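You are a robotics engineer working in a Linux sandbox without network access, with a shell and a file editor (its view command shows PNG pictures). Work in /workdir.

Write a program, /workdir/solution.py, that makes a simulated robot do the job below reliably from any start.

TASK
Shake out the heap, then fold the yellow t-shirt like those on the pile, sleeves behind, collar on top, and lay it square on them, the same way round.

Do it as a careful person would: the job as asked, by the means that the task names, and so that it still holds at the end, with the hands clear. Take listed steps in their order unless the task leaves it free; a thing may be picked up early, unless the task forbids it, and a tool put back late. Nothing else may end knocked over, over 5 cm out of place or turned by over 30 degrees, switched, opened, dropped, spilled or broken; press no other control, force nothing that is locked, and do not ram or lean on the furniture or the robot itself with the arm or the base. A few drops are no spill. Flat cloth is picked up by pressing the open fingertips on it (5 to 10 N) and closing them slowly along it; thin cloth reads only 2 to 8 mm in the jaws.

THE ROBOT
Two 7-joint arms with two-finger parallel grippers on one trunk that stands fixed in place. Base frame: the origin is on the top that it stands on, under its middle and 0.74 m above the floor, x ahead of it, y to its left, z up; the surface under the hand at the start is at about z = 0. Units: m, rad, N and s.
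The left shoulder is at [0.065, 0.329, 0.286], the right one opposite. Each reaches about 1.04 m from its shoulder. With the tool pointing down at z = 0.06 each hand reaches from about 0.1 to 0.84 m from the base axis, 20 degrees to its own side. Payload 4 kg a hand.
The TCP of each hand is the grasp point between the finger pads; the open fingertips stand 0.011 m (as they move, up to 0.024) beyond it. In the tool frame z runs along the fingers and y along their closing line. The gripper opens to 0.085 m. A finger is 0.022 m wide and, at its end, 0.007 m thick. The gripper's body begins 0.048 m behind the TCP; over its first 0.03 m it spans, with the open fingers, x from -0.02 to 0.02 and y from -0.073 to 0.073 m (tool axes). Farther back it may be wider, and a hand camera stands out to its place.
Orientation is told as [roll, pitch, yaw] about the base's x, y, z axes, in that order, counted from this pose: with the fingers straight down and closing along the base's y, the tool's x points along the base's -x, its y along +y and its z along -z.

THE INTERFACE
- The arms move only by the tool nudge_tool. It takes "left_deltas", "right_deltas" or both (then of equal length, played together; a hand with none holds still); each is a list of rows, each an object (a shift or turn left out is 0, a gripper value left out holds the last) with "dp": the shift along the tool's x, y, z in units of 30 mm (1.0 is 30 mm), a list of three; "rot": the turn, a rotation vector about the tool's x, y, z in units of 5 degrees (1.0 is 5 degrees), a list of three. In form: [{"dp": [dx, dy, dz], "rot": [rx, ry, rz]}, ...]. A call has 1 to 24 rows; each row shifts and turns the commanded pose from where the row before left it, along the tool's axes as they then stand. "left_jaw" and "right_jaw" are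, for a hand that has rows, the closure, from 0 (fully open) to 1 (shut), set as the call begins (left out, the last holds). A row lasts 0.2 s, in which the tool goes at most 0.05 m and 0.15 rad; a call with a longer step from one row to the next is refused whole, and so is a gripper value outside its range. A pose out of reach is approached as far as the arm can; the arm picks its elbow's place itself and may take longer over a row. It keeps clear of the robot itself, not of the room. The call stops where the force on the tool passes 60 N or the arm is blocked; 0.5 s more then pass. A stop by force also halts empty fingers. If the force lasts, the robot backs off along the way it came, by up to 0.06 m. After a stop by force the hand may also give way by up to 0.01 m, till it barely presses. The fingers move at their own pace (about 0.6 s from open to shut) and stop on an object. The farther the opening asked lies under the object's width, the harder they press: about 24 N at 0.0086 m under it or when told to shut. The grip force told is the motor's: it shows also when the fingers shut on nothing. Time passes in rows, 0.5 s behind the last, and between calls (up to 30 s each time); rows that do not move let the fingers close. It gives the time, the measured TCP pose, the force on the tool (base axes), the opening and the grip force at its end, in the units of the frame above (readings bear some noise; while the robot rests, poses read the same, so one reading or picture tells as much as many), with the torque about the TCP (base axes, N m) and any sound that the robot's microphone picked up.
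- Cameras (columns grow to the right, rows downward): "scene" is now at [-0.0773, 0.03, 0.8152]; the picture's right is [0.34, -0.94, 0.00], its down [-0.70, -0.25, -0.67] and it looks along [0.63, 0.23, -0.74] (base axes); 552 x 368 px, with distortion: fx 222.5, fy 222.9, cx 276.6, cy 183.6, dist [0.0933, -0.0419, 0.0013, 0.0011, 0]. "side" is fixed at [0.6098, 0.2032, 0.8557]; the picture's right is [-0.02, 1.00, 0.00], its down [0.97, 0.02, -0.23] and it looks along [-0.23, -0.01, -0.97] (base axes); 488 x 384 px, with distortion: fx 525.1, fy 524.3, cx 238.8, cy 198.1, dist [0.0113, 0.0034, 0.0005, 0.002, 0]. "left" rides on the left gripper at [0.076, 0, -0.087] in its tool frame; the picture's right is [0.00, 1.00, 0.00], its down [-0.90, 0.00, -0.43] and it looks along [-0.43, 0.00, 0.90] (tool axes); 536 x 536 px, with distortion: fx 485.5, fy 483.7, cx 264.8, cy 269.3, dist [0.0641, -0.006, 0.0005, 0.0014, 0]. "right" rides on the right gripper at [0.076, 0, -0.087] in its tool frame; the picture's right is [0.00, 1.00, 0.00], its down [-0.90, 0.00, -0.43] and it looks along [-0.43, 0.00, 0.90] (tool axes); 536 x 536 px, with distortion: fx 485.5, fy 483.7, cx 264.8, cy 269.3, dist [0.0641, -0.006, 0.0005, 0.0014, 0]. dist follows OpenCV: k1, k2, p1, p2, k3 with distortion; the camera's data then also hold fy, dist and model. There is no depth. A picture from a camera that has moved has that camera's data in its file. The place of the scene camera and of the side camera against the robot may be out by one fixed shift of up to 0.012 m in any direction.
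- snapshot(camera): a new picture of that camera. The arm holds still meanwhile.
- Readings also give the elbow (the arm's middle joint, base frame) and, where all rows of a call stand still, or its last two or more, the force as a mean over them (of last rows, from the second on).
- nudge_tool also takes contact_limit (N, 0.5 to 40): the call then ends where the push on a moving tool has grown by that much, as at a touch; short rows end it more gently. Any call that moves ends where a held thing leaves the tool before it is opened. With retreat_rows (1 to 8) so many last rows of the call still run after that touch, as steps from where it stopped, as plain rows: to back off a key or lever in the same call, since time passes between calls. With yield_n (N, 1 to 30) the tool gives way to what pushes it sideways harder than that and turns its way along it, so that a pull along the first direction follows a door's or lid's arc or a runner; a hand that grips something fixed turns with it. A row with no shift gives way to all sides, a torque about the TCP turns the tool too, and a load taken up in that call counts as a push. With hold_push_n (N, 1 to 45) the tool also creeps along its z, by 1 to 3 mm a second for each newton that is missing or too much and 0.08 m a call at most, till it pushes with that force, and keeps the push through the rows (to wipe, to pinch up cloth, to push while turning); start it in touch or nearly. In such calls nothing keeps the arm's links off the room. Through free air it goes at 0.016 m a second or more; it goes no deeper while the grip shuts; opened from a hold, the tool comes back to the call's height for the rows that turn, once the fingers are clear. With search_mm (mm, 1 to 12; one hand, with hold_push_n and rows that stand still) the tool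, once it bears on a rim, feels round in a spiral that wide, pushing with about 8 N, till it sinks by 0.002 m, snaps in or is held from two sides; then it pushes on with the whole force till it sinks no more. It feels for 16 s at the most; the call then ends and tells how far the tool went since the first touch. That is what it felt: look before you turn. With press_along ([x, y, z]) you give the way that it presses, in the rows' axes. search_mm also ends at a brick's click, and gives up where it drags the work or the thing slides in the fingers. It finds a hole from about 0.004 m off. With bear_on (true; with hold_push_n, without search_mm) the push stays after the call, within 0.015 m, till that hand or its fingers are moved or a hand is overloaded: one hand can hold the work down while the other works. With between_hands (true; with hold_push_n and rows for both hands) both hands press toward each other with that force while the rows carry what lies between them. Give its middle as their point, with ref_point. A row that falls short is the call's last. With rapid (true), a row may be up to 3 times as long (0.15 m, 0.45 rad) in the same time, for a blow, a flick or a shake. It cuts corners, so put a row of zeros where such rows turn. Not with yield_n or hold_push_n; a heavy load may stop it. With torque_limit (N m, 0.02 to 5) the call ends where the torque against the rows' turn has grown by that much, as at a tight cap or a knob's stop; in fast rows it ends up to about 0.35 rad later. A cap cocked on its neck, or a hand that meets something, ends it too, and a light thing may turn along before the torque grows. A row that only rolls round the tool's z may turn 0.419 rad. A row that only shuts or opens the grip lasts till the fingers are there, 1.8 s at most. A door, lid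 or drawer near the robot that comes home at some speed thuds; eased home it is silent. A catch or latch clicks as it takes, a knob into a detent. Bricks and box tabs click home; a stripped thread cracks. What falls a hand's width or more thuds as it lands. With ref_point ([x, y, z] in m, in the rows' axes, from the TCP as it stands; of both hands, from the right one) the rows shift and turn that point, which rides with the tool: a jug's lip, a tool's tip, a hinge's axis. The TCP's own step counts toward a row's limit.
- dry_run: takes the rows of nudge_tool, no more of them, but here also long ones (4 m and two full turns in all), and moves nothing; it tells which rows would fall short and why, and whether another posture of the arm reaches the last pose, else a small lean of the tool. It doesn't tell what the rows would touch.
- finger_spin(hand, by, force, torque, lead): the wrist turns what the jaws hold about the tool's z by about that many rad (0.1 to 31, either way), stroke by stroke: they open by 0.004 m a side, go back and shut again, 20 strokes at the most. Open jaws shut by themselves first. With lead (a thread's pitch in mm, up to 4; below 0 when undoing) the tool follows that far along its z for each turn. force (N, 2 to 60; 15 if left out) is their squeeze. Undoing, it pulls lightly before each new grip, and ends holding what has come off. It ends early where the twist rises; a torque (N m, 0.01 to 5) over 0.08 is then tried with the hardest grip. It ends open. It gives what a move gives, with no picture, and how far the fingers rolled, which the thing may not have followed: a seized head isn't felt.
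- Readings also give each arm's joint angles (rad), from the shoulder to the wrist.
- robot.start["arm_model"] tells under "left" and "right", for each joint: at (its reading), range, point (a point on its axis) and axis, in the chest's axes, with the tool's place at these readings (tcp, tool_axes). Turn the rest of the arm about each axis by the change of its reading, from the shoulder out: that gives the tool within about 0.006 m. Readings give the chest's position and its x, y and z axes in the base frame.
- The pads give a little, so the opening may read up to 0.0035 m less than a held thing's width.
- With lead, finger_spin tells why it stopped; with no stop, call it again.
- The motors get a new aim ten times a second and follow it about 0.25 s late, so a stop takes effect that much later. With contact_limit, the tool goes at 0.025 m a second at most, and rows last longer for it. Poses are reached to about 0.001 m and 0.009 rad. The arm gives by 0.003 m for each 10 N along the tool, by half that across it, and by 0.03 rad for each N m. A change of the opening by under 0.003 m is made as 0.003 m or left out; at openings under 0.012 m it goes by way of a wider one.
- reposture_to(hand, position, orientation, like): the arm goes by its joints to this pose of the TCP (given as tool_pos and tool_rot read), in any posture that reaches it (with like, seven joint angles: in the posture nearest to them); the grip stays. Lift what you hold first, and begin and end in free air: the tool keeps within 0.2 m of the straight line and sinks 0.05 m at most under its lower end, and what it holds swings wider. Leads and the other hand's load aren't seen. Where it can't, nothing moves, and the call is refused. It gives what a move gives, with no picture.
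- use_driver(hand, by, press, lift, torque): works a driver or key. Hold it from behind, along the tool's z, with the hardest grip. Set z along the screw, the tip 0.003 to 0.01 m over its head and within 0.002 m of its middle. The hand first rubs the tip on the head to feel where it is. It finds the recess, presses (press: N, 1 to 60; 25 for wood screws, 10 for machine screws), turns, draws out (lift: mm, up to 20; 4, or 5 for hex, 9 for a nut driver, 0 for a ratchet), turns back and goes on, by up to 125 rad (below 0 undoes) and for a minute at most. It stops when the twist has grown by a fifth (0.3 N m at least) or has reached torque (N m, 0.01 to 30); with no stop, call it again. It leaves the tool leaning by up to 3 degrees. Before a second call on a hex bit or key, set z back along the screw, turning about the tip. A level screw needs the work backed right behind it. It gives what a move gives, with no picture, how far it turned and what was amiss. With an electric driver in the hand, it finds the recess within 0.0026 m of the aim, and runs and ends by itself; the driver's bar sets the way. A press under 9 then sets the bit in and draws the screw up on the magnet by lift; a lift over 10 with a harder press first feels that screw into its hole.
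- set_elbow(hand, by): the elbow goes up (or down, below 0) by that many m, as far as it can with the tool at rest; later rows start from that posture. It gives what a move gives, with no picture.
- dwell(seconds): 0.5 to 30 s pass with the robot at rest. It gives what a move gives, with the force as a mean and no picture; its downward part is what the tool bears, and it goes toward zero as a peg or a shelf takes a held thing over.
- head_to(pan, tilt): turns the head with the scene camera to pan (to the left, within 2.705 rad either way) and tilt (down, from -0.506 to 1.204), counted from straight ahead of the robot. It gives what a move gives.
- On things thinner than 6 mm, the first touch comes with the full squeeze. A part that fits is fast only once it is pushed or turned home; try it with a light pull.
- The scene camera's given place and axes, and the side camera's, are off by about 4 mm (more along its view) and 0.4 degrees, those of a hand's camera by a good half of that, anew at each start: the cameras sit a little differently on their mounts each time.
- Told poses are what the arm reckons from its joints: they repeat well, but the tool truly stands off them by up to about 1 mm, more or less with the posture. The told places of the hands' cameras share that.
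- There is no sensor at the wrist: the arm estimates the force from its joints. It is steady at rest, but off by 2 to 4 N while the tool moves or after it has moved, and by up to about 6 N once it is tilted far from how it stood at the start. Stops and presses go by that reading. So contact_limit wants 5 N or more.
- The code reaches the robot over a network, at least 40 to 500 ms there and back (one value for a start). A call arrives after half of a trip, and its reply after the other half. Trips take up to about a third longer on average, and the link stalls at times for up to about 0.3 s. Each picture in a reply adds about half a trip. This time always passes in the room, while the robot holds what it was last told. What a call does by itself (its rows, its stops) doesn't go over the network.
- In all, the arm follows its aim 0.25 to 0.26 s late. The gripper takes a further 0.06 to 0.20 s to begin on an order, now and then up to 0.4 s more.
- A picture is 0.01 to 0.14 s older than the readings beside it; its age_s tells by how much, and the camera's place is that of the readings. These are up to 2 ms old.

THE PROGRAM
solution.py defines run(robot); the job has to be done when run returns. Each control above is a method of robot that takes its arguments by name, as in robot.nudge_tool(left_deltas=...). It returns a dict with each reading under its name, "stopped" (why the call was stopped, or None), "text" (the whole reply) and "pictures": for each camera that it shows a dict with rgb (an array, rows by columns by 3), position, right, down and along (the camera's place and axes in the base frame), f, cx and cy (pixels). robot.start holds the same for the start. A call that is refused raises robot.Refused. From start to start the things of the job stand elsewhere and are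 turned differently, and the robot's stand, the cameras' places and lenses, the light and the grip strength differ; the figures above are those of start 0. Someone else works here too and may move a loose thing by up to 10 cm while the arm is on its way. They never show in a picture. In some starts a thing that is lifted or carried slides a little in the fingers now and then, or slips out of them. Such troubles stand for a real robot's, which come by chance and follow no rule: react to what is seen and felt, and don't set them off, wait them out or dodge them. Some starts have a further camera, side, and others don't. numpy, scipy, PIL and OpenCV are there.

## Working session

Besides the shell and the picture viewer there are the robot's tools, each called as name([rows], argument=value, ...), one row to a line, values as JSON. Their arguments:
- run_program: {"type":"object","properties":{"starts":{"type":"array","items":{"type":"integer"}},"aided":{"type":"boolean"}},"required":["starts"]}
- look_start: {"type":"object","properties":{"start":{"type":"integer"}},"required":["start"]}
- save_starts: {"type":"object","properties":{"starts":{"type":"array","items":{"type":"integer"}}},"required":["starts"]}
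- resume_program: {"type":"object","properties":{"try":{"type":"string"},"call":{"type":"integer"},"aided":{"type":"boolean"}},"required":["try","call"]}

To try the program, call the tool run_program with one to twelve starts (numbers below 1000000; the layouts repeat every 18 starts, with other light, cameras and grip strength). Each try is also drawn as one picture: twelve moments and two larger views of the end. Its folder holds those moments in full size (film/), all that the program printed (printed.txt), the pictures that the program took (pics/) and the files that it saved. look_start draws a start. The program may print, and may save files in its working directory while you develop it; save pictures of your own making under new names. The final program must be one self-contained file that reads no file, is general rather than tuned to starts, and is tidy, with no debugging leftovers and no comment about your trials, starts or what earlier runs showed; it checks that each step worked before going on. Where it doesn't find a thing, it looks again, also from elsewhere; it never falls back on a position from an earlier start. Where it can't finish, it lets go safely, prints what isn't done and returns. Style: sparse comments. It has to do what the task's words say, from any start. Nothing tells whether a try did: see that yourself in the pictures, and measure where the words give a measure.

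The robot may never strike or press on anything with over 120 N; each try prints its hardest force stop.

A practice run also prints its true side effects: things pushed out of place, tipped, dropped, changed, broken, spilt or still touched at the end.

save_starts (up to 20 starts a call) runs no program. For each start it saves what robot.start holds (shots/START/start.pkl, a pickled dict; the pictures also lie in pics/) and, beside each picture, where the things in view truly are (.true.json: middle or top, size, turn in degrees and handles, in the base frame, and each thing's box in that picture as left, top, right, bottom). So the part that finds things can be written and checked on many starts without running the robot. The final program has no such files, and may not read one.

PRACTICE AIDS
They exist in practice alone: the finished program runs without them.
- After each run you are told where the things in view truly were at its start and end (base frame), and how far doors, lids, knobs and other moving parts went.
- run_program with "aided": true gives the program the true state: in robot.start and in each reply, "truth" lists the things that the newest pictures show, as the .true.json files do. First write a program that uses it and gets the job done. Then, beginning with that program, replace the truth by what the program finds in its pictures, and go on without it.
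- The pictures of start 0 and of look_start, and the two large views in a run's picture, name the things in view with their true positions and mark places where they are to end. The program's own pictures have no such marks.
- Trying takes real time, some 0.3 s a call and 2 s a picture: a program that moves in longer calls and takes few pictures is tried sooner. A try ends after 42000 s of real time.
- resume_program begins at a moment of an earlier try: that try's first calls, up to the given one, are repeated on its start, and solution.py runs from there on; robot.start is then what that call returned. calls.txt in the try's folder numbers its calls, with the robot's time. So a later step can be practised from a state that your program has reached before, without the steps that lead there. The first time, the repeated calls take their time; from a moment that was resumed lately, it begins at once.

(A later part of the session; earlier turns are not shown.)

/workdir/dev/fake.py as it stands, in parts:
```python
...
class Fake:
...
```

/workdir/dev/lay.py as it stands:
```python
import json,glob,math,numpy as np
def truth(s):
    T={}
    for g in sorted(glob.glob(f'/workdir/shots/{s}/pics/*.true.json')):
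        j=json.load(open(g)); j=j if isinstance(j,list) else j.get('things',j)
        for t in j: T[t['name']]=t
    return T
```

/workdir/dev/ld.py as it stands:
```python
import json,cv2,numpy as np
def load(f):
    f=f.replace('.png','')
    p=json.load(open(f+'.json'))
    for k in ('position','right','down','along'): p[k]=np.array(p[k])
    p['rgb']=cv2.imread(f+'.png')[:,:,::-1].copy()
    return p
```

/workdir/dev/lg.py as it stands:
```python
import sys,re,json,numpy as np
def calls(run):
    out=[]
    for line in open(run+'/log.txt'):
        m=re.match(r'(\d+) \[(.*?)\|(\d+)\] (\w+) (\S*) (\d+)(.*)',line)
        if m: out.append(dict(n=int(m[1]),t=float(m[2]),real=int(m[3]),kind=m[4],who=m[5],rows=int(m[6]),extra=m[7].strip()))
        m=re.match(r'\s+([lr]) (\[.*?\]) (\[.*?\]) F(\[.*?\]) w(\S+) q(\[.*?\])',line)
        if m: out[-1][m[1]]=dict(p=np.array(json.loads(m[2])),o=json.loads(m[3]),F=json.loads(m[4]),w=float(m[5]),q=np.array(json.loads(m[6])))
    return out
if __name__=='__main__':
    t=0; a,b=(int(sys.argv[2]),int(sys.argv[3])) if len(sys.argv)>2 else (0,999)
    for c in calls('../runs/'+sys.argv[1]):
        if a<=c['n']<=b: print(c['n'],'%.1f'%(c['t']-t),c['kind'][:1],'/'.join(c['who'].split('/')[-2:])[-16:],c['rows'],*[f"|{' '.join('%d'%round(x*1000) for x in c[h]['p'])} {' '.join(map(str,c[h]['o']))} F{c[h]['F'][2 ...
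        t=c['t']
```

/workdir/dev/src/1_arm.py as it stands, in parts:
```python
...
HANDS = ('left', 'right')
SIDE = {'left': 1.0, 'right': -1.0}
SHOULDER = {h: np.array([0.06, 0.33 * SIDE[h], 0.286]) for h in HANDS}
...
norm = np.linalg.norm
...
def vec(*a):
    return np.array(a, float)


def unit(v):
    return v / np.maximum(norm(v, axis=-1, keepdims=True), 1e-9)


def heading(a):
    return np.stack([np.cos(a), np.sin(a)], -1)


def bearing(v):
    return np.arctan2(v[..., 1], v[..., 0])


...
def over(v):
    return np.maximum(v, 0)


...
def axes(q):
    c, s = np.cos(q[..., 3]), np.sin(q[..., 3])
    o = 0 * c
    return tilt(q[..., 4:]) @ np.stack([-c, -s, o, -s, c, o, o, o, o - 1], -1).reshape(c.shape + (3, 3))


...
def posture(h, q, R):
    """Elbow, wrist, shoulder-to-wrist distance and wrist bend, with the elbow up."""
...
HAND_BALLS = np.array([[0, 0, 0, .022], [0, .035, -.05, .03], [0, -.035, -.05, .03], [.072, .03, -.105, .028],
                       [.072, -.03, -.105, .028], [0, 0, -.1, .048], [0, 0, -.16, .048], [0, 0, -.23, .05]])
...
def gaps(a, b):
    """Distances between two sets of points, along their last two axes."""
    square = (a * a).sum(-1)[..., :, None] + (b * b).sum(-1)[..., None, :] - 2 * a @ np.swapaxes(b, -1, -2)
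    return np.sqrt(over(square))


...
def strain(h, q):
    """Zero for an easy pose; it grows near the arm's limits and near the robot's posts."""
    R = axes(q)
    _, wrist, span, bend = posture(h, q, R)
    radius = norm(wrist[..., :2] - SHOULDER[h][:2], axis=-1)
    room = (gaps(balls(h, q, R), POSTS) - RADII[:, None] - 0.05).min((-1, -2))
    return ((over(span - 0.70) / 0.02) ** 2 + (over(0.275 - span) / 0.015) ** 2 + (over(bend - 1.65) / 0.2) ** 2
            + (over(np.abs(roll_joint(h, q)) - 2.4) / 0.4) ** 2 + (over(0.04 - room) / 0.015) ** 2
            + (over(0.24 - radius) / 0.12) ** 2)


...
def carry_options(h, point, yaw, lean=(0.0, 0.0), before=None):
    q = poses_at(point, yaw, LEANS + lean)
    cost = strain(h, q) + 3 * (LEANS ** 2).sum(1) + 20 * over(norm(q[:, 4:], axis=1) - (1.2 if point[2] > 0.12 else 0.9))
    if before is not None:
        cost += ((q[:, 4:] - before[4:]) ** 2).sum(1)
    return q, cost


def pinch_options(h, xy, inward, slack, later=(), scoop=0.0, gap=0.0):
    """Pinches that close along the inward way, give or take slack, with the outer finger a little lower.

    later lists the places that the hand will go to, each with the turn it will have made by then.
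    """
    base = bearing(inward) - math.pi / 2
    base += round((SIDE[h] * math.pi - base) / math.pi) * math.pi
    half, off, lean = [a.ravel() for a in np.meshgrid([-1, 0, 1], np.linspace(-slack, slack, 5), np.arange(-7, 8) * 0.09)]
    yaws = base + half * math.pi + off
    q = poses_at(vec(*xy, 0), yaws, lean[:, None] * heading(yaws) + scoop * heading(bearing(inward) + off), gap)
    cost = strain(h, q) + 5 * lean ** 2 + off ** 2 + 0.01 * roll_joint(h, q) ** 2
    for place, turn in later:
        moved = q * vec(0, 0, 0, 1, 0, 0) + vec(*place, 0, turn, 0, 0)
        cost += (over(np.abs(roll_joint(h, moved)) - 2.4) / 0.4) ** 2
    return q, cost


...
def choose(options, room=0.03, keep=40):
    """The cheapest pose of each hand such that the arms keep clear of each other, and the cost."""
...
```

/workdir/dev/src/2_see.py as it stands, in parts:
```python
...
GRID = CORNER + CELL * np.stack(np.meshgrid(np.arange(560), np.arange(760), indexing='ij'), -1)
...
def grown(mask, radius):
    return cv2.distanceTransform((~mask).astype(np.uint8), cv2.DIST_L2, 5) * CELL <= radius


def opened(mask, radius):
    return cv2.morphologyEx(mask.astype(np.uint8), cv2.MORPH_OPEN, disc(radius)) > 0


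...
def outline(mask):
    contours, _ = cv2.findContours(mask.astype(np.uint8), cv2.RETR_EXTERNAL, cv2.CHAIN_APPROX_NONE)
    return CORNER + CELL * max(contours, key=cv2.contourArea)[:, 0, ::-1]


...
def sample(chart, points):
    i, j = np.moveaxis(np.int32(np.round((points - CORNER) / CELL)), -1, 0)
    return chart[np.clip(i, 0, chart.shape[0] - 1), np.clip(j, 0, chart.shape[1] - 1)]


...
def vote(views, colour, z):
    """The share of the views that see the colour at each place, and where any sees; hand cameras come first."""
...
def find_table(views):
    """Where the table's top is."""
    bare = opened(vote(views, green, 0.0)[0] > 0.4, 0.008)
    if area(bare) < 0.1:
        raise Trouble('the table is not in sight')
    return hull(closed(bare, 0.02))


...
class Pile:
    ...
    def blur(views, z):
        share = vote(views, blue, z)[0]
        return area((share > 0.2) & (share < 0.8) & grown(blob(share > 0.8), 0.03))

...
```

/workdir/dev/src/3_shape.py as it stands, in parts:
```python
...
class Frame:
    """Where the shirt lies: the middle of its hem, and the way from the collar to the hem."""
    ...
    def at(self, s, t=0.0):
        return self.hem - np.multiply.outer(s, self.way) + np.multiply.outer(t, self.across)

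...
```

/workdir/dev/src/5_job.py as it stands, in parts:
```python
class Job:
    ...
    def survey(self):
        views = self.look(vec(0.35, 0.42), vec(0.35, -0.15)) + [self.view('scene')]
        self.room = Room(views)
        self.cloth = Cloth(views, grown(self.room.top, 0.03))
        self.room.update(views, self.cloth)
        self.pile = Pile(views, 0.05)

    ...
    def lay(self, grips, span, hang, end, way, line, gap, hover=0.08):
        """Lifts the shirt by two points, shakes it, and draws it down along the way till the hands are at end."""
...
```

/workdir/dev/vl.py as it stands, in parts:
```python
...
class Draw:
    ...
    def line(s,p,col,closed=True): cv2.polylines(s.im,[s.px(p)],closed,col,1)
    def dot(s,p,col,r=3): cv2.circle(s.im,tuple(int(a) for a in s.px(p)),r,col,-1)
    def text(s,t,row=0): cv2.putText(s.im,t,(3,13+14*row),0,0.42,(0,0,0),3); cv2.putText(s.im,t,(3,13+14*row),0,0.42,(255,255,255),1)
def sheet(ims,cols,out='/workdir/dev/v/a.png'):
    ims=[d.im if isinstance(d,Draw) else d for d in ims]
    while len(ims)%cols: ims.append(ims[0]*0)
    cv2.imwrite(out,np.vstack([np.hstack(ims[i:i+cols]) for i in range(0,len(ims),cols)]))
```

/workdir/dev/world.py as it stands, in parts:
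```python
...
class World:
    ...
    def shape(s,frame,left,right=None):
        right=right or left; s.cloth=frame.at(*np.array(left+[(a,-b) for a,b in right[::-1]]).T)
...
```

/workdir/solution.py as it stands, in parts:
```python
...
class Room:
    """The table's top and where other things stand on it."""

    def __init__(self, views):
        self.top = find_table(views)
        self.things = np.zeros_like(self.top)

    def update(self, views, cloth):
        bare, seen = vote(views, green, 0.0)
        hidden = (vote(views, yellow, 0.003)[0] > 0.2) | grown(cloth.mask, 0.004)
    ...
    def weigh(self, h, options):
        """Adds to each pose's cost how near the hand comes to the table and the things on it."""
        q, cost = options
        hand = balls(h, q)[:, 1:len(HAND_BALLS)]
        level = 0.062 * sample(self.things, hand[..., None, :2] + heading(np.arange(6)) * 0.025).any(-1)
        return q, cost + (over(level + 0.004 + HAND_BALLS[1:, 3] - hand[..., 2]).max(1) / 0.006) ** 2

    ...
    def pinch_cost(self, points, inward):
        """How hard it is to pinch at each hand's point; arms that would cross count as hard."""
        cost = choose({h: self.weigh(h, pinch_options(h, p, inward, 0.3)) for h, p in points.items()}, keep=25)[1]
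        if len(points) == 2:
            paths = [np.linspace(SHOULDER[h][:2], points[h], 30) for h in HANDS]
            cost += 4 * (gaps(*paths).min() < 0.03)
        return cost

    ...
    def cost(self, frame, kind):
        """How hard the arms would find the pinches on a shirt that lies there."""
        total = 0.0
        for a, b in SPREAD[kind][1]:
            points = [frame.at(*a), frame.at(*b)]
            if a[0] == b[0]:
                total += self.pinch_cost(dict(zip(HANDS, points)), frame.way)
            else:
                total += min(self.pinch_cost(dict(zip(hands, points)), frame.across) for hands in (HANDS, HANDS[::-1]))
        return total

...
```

View /workdir/dev/v/a.png

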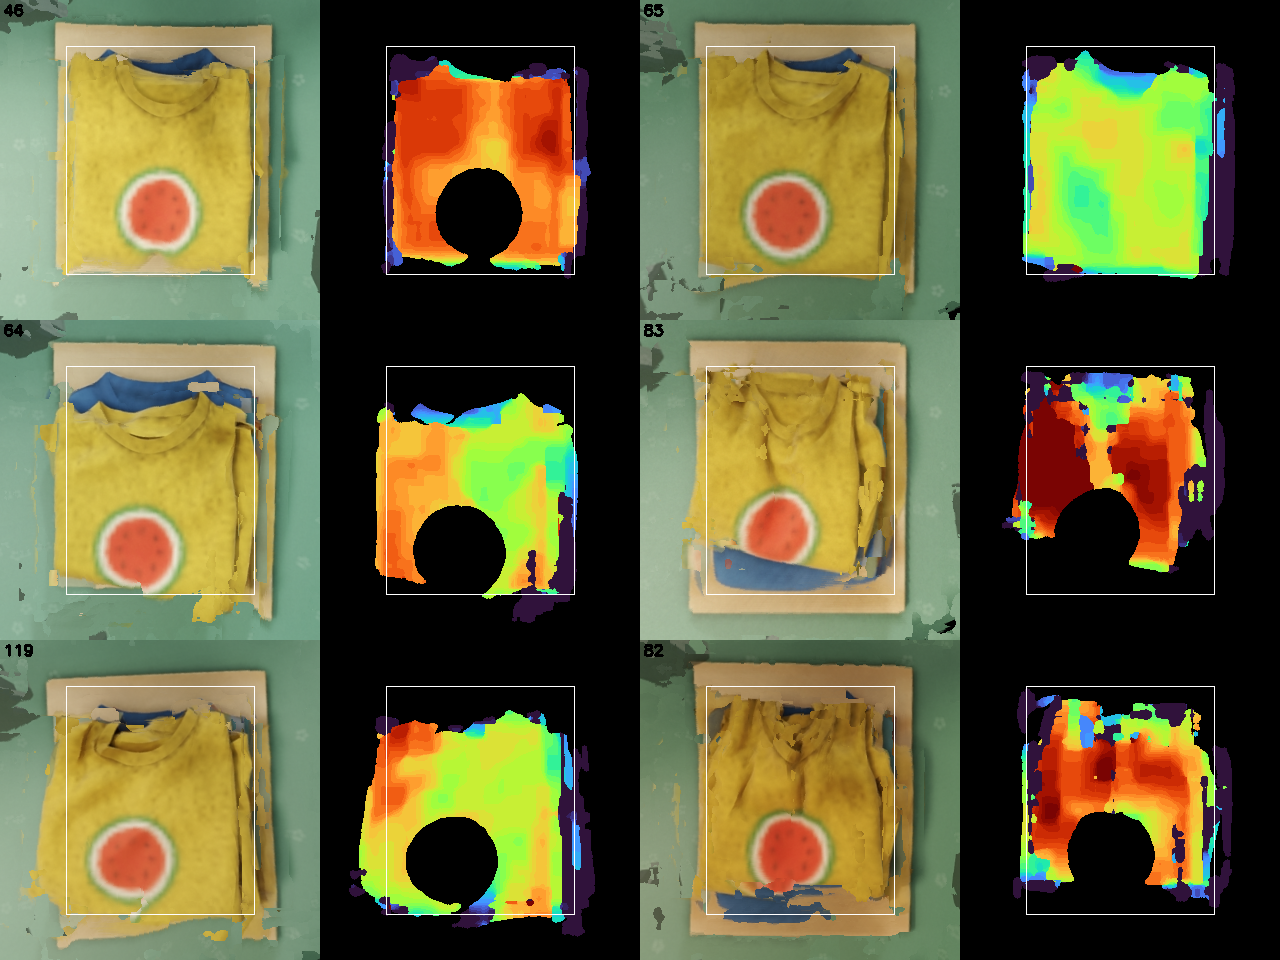

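```bash
cd /workdir/dev/src; cp -r ../src ../old/src008; python3 - <<'E'
s=open('1_arm.py').read()
s=s.replace('''    _, wrist, span, bend = posture(h, q, R)
    radius = norm(wrist[..., :2] - SHOULDER[h][:2], axis=-1)
''','''    elbow, wrist, span, bend = posture(h, q, R)
    radius = norm(wrist[..., :2] - SHOULDER[h][:2], axis=-1)
    ahead = ((elbow - SHOULDER[h])[..., :2] * unit((wrist - SHOULDER[h])[..., :2])).sum(-1)
''').replace('''            + (over(0.24 - radius) / 0.12) ** 2)''','''            + (over(0.24 - radius) / 0.12) ** 2 + (over(0.08 - ahead) / 0.12) ** 2)''')
s=s.replace('"""Zero for an easy pose; it grows near the arm\'s limits and near the robot\'s posts."""','"""Zero for an easy pose; it grows near the arm\'s limits, an upright upper arm and the robot\'s posts."""')
s=s.replace("np.linspace(-slack, slack, 5)","np.linspace(-slack, slack, 7)")
open('1_arm.py','w').write(s)
E
cat > 4_plan.py <<'E'


FOLD = 0.094                      # half the packet's width
GRIP = 0.066                      # from the middle to each hand at the collar end
CUFFS, HEM_SPAN = 0.40, 0.285     # between the hands while they hold the shirt up
CUFF_HANG, HEM_HANG = 0.31, 0.425
SIDE_SLACK = (1.3, 0.6)           # how far a side pinch may be turned, at the hem and at the sleeve


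class Lay:
    """A way to lay the shirt: half its outline, the s at which the hands let go, their span and the pinches to follow."""

    def __init__(self, half, held, span, pinches):
        self.outline = np.array(half + [(s, -t) for s, t in half[::-1]])
        self.held, self.span, self.pinches = held, span, pinches


FROM_CUFFS = Lay([(-0.02, 0.17), (0.2, 0.175), (0.26, 0.21), (0.33, 0.22)], CUFF_HANG, CUFFS, [((0, 0.14), (0, -0.14))])
FROM_HEM = Lay([(-0.005, 0.16), (0.22, 0.168), (0.27, 0.195), (0.365, 0.21), (0.44, 0.06)], 0.015, HEM_SPAN,
               [((0.015, 0.152), (0.35, 0.2)), ((0.015, -0.152), (0.35, -0.2)),
                ((0.42, GRIP), (0.42, -GRIP)), ((-0.005, GRIP), (-0.005, -GRIP))])


class Room:
    """The table's top and where other things stand on it."""

    def __init__(self, views):
        self.top = find_table(views)
        self.things = np.zeros_like(self.top)

    def update(self, views, cloth):
        bare, seen = vote(views, green, 0.0)
        shown = seen & (vote(views, yellow, 0.003)[0] < 0.2) & ~grown(cloth.mask, 0.004)
        self.things = np.where(shown, opened(self.top & shown & (bare < 0.3), 0.008), self.things)

    def weigh(self, h, options):
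        """Adds to each pose's cost how near the hand comes to the table and the things on it."""
        q, cost = options
        hand = q[:, None, :3] + HAND_BALLS[1:, :3] @ np.swapaxes(axes(q), 1, 2)
        level = 0.06 * sample(self.things, hand[..., None, :2] + heading(np.arange(6)) * 0.015).any(-1)
        return q, cost + (over(level + HAND_BALLS[1:, 3] - 0.008 - hand[..., 2]).max(1) / 0.006) ** 2

    def pinch_cost(self, points, inward, slacks):
        """How hard it is to pinch at each hand's point; arms that would cross count as hard."""
        options = {h: self.weigh(h, pinch_options(h, p, inward, slack)) for (h, p), slack in zip(points.items(), slacks)}
        paths = [np.linspace(SHOULDER[h][:2], points[h], 30) for h in HANDS]
        return choose(options, keep=25)[1] + 4 * (gaps(*paths).min() < 0.03)

    def share(self, points, inward):
        """The cost of taking a side at hem and sleeve, and which hand takes which."""
        return min((self.pinch_cost(dict(zip(hands, points)), inward, SIDE_SLACK), hands) for hands in (HANDS, HANDS[::-1]))

    def cost(self, frame, lay):
        """How hard the arms would find the pinches on a shirt that lies there."""
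        total = 0.0
        for a, b in lay.pinches:
            points = [frame.at(*a), frame.at(*b)]
            if a[0] == b[0]:
                total += self.pinch_cost(dict(zip(HANDS, points)), frame.way, (0.3, 0.3))
            else:
                total += self.share(points, frame.across)[0]
        return total

    def crowding(self, lay, ways):
        """For each way and each place of the hem on a 1 cm grid, how much of the shirt would lie badly."""
        cost = (4.0 * self.things + 1.5 * ~self.top + 3 * (GRID[..., 0] < 0.02)).astype(np.float32)
        for post in (*SHOULDER.values(), vec(0.02, 0, 0), vec(0.06, 0, 0)):
            cost[norm(GRID - post[:2], axis=-1) < 0.055] = 4
        cost, charts = cv2.blur(cost, (5, 5))[::5, ::5], []
        for way in ways:
            frame = Frame(vec(0.55, 0.55), way)
            kernel = np.zeros((111, 111), np.float32)
            cv2.fillPoly(kernel, [np.int32(np.round(frame.at(*lay.outline.T) / 0.01))[:, ::-1].copy()], 1)
            for point in frame.at(*np.reshape(lay.pinches, (-1, 2)).T):
                near = norm(np.moveaxis(np.indices(kernel.shape), 0, -1) * 0.01 - point, axis=-1)
                kernel += 8 * over(1 - near / 0.045)
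            charts.append(cv2.filter2D(cost, -1, kernel, borderType=cv2.BORDER_REPLICATE) / 20)
        return np.array(charts)

    def place(self, lay, like=None, mirrored=False):
        """The best frame to lay the shirt in, with the left hand at t > 0 unless mirrored."""
        half = lay.span / 2 * (-1 if mirrored else 1)
        ways, hems = heading(np.radians(np.arange(0, 360, 10))), GRID[::5, ::5]
        crowd = self.crowding(lay, ways)
        if like:
            crowd += [8 * norm(Frame(hems, w).at(0.2) - like.at(0.2), axis=-1) ** 2 + 1 - w @ like.way for w in ways]

        def reach(h, point):
            radius = norm(point - SHOULDER[h][:2], axis=-1)
            return ((over(radius - 0.66) / 0.09) ** 2 + (over(radius - 0.84) / 0.03) ** 2 + (over(0.26 - radius) / 0.05) ** 2
                    + (over(0.17 - point[..., 0]) / 0.05) ** 2)

        rough = crowd.copy()
        for chart, way in zip(rough, ways):
            frame = Frame(hems, way)
            for a, b in lay.pinches + [((lay.held, half), (lay.held, -half))]:
                straight = reach('left', frame.at(*a)) + reach('right', frame.at(*b))
                if a[0] == b[0]:
                    chart += straight + 8 * over(-0.1 - way[0] * np.sign(a[1]))
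                else:
                    chart += np.minimum(straight, reach('left', frame.at(*b)) + reach('right', frame.at(*a)))
        best, found = np.inf, None
        for _ in range(TRIES):
            k, i, j = np.unravel_index(rough.argmin(), rough.shape)
            if rough[k, i, j] > best:
                break
            frame = Frame(hems[i, j], ways[k])
            lean = frame.way * (0.6 if lay is FROM_CUFFS else -0.6)
            ends = {h: carry_options(h, vec(*frame.at(lay.held, SIDE[h] * half), 0.005), SIDE[h] * math.pi, lean) for h in HANDS}
            cost = (crowd[k, i, j] + rough[k, i, j]) / 2 + self.cost(frame, lay)
            cost += choose({h: self.weigh(h, ends[h]) for h in HANDS})[1]
            if cost < best:
                best, found = cost, frame
                found.parts = (crowd[k, i, j], rough[k, i, j] - crowd[k, i, j], cost)
            rough[k, max(i - 2, 0):i + 3, max(j - 2, 0):j + 3] = np.inf
        return found
TRIES = 24
E
cd ..; cat > p3.py <<'E'
import sys,types,time,pickle,os; sys.path.insert(0,'/workdir/dev')
import vl; from vl import *
import world,fake
def room(S):
    W=world.World(S,vl); f=fake.Fake(S,vl,W); g=Job(f); g.survey(); return g,W
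if __name__=='__main__':
  vl.TRIES=int(os.environ.get('N',24)); ims=[]
  for S in map(int,sys.argv[2:]):
    g,W=room(S); R=g.room
    im=np.full(GRID.shape[:2]+(3,),60,np.uint8); im[R.top]=(150,190,130); im[R.things]=(120,50,110)
    d=Draw(im,(0.42,0.12),0.55,0.39); d.text(str(S))
    for p in (*SHOULDER.values(),vec(0,0)): d.dot(p,(0,0,0),9)
    t0=time.time(); F=R.place(FROM_HEM); t1=time.time(); G=R.place(FROM_CUFFS,F)
    d.line(F.at(*FROM_HEM.outline.T),(0,0,255)); d.line(G.at(*FROM_CUFFS.outline.T),(255,0,0))
    parts=[]
    for a,b in FROM_HEM.pinches:
        P=[F.at(*a),F.at(*b)]; parts.append(R.pinch_cost(dict(zip(HANDS,P)),F.way,(.3,.3)) if a[0]==b[0] else R.share(P,F.across)[0])
    print(S,F.at(0.22).round(2),round(math.degrees(bearing(F.way))),'crowd/rough/total',np.round(F.parts,1),'pinches',np.round(parts,1),'| first',np.round(G.parts,1),'%.1fs'%(t1-t0),flush=True)
    ims.append(d)
  sheet(ims,len(ims)//3 if len(ims)>8 else len(ims),sys.argv[1])
E
cat > both.sh <<'E'
python3 p3.py v/p0.png 0 1 2 3 4 5 6 7 8 > /tmp/a.txt & python3 p3.py v/p1.png 9 10 11 12 13 14 15 16 17 > /tmp/b.txt; wait; cat /tmp/a.txt /tmp/b.txt
python3 -c "
import cv2,numpy as np; cv2.imwrite('v/a.png',np.hstack([cv2.imread('v/p0.png'),cv2.imread('v/p1.png')]))"
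E
N=100 sh both.sh
```

```text
0 [0.41 0.27] -20 crowd/rough/total [ 3.5  9.6 12.4] pinches [3.2 0.  0.4 0.2] | first [0.4 1.8 1.8] 1.0s
1 [0.45 0.26] -70 crowd/rough/total [ 7.9  3.4 16.6] pinches [0.6 1.  4.8 0.4] | first [0.8 0.5 1.8] 1.2s
2 [0.56 0.17] -70 crowd/rough/total [0.6 5.9 8.1] pinches [1.6 0.  0.4 1.1] | first [0.2 1.2 1.3] 3.9s
3 [0.36 0.15] -20 crowd/rough/total [0.9 6.1 7.4] pinches [0.9 0.2 2.1 0.1] | first [1.1 0.  2. ] 0.7s
4 [0.45 0.14] -20 crowd/rough/total [0.2 1.9 4.1] pinches [1.7 0.  0.5 0.1] | first [0.9 0.  1. ] 1.4s
5 [0.35 0.17] -30 crowd/rough/total [0.8 6.8 6.5] pinches [0.6 0.1 1.3 0.2] | first [0.2 0.  1. ] 0.6s
6 [0.42 0.08] -20 crowd/rough/total [2.9 0.6 5.3] pinches [0.6 0.  0.8 0.1] | first [1.  0.4 1.7] 1.8s
7 [0.39 0.08] -20 crowd/rough/total [1.8 1.2 5. ] pinches [0.4 0.  1.6 0.1] | first [4.5 0.  5.4] 1.1s
8 [0.32 0.16] -60 crowd/rough/total [0.8 3.8 9.6] pinches [0.  0.3 3.4 1.9] | first [0.  2.8 2.5] 2.2s
9 [0.38 0.1 ] -30 crowd/rough/total [5.6 2.5 8.7] pinches [0.4 0.  1.  0.2] | first [3.4 1.9 5.9] 0.6s
10 [0.44 0.07] -20 crowd/rough/total [1.4 0.3 3.8] pinches [0.8 0.  0.5 0.1] | first [1.1 0.9 2.1] 1.4s
11 [0.43 0.05] -20 crowd/rough/total [0.1 0.1 2.1] pinches [0.6 0.  0.5 0.1] | first [0.3 0.  0.8] 1.2s
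12 [0.42 0.21] -30 crowd/rough/total [ 6.5  4.4 11.5] pinches [1.9 0.  0.4 0.2] | first [0.9 0.6 1.6] 1.4s
13 [0.44 0.16] -20 crowd/rough/total [1.  2.7 5.4] pinches [1.8 0.  0.5 0.1] | first [1.  0.6 1.8] 0.6s
14 [0.35 0.28] -20 crowd/rough/total [ 3.6 11.2 18.8] pinches [2.5 0.2 6.7 0.2] | first [4.8 0.2 5.3] 0.7s
15 [0.42 0.07] -20 crowd/rough/total [0.1 0.4 2.3] pinches [0.6 0.  0.8 0.1] | first [0.4 1.4 1.6] 1.6s
16 [0.31 0.19] -70 crowd/rough/total [ 0.6  3.2 12.3] pinches [0.  2.1 6.7 0.2] | first [0.7 3.3 4.9] 2.3s
17 [ 0.41 -0.01] -20 crowd/rough/total [3.2 0.1 4.7] pinches [0.2 0.  0.4 0.1] | first [0.7 2.8 2.9] 1.1s
```

View /workdir/dev/v/a.png

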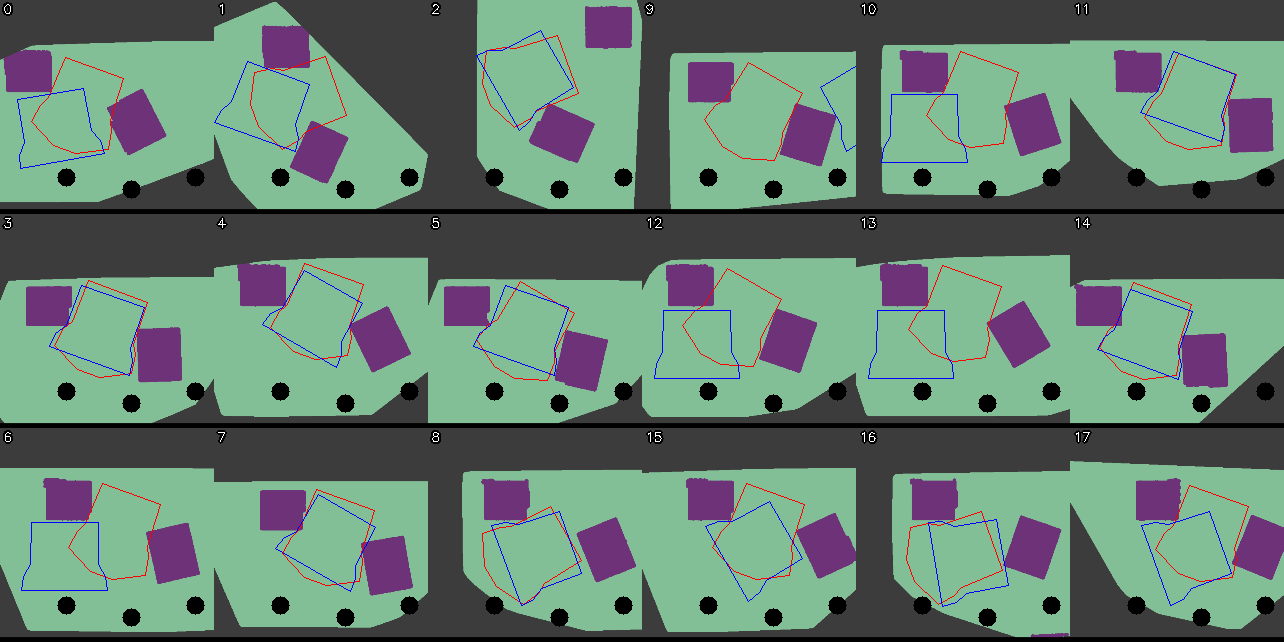

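```bash
cd /workdir/dev; python3 - <<'E'
from lg import *
import glob
for run in sorted(glob.glob('../runs/008*'))[3:]:
    C=calls(run); out=[]
    for a,b in zip(C,C[1:]):
        if b['who'].endswith('pinch') and b['rows']==1: out.append('%.1f(%.0f,%.0f>%.0f,%.0f)'%(b['t']-a['t'],a['l']['F'][2],a['r']['F'][2],b['l']['F'][2],b['r']['F'][2]))
    print(run[-3:],*out)
E
grep -n -B1 -A3 "jaw" ../runs/008_start82/calls.txt | sed -n 1,30p | cut -c1-260; grep -n "def jaw" -A8 lib.py; grep -h " jaw" ../runs/006_start141/printed.txt ../runs/006_start141/log.txt 2>/dev/null | head -5 | cut -c1-200
```

```text
t28 2.1(4,5>6,5) 2.0(4,6>7,8) 1.2(5,4>7,5) 1.4(3,5>6,5) 5.6(1,5>3,9)
t43 2.0(4,3>8,4) 2.1(5,5>8,7) 5.8(5,3>5,4) 5.7(4,7>7,6) 5.9(2,3>5,10)
t46 5.8(5,7>7,6) 5.6(4,6>8,7) 5.6(3,6>8,7) 2.0(3,5>5,8) 2.2(4,6>7,7) 1.8(1,1>7,7)
t47 2.0(8,3>8,5) 2.4(6,6>7,6) 5.7(5,5>8,7) 5.8(3,7>7,7) 2.4(2,3>2,5)
t61 5.6(3,5>8,6) 2.4(5,4>7,4) 1.0(4,0>8,0) 5.7(8,-0>6,-1) 1.3(2,2>8,2) 1.0(7,-2>5,-2) 5.7(3,7>6,10) 2.1(1,-0>7,4)
t64 2.4(6,4>6,6) 5.8(4,6>8,8) 2.0(6,4>9,3) 1.4(4,7>5,9) 2.6(3,-0>8,3) 5.8(6,3>8,4)
t65 6.0(8,5>8,8) 1.5(3,6>5,8) 5.9(5,6>8,6) 1.5(3,6>7,7) 1.5(6,6>9,8) 1.7(5,5>11,11)
t82 5.6(4,5>7,4) 5.6(4,5>6,5) 5.6(3,3>6,6) 2.1(4,7>9,5) 5.7(2,4>4,5) 5.6(2,7>2,8)
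t83 5.8(2,5>6,7) 5.7(5,4>6,5) 1.3(4,5>7,7) 5.7(5,5>7,6) 2.3(9,6>10,7) 2.6(0,4>4,5)
188:    def jaw(s, jaws, n=3, tag='jaw', **kw):
189-        return s.call({h: [s.aim[h] + V(0, 0, 0.0001 * (i + 1), 0, 0, 0) for i in range(n)] for h in jaws}, jaws, tag=tag, **kw)
190-    def snap(s, cam):
191-        r = s.robot.snapshot(camera=cam)
192-        if r.get('truth'): s.last = dict(s.last, truth=r['truth'])
193-        return r['pictures'][cam]
194-    def head(s, pan, tilt):
195-        s.last = s.robot.head_to(pan=pan, tilt=tilt)
196-    def dwell(s,t):
[11.9|357] jaw
[45.3|1146] jaw
[83.0|1606] jaw
```

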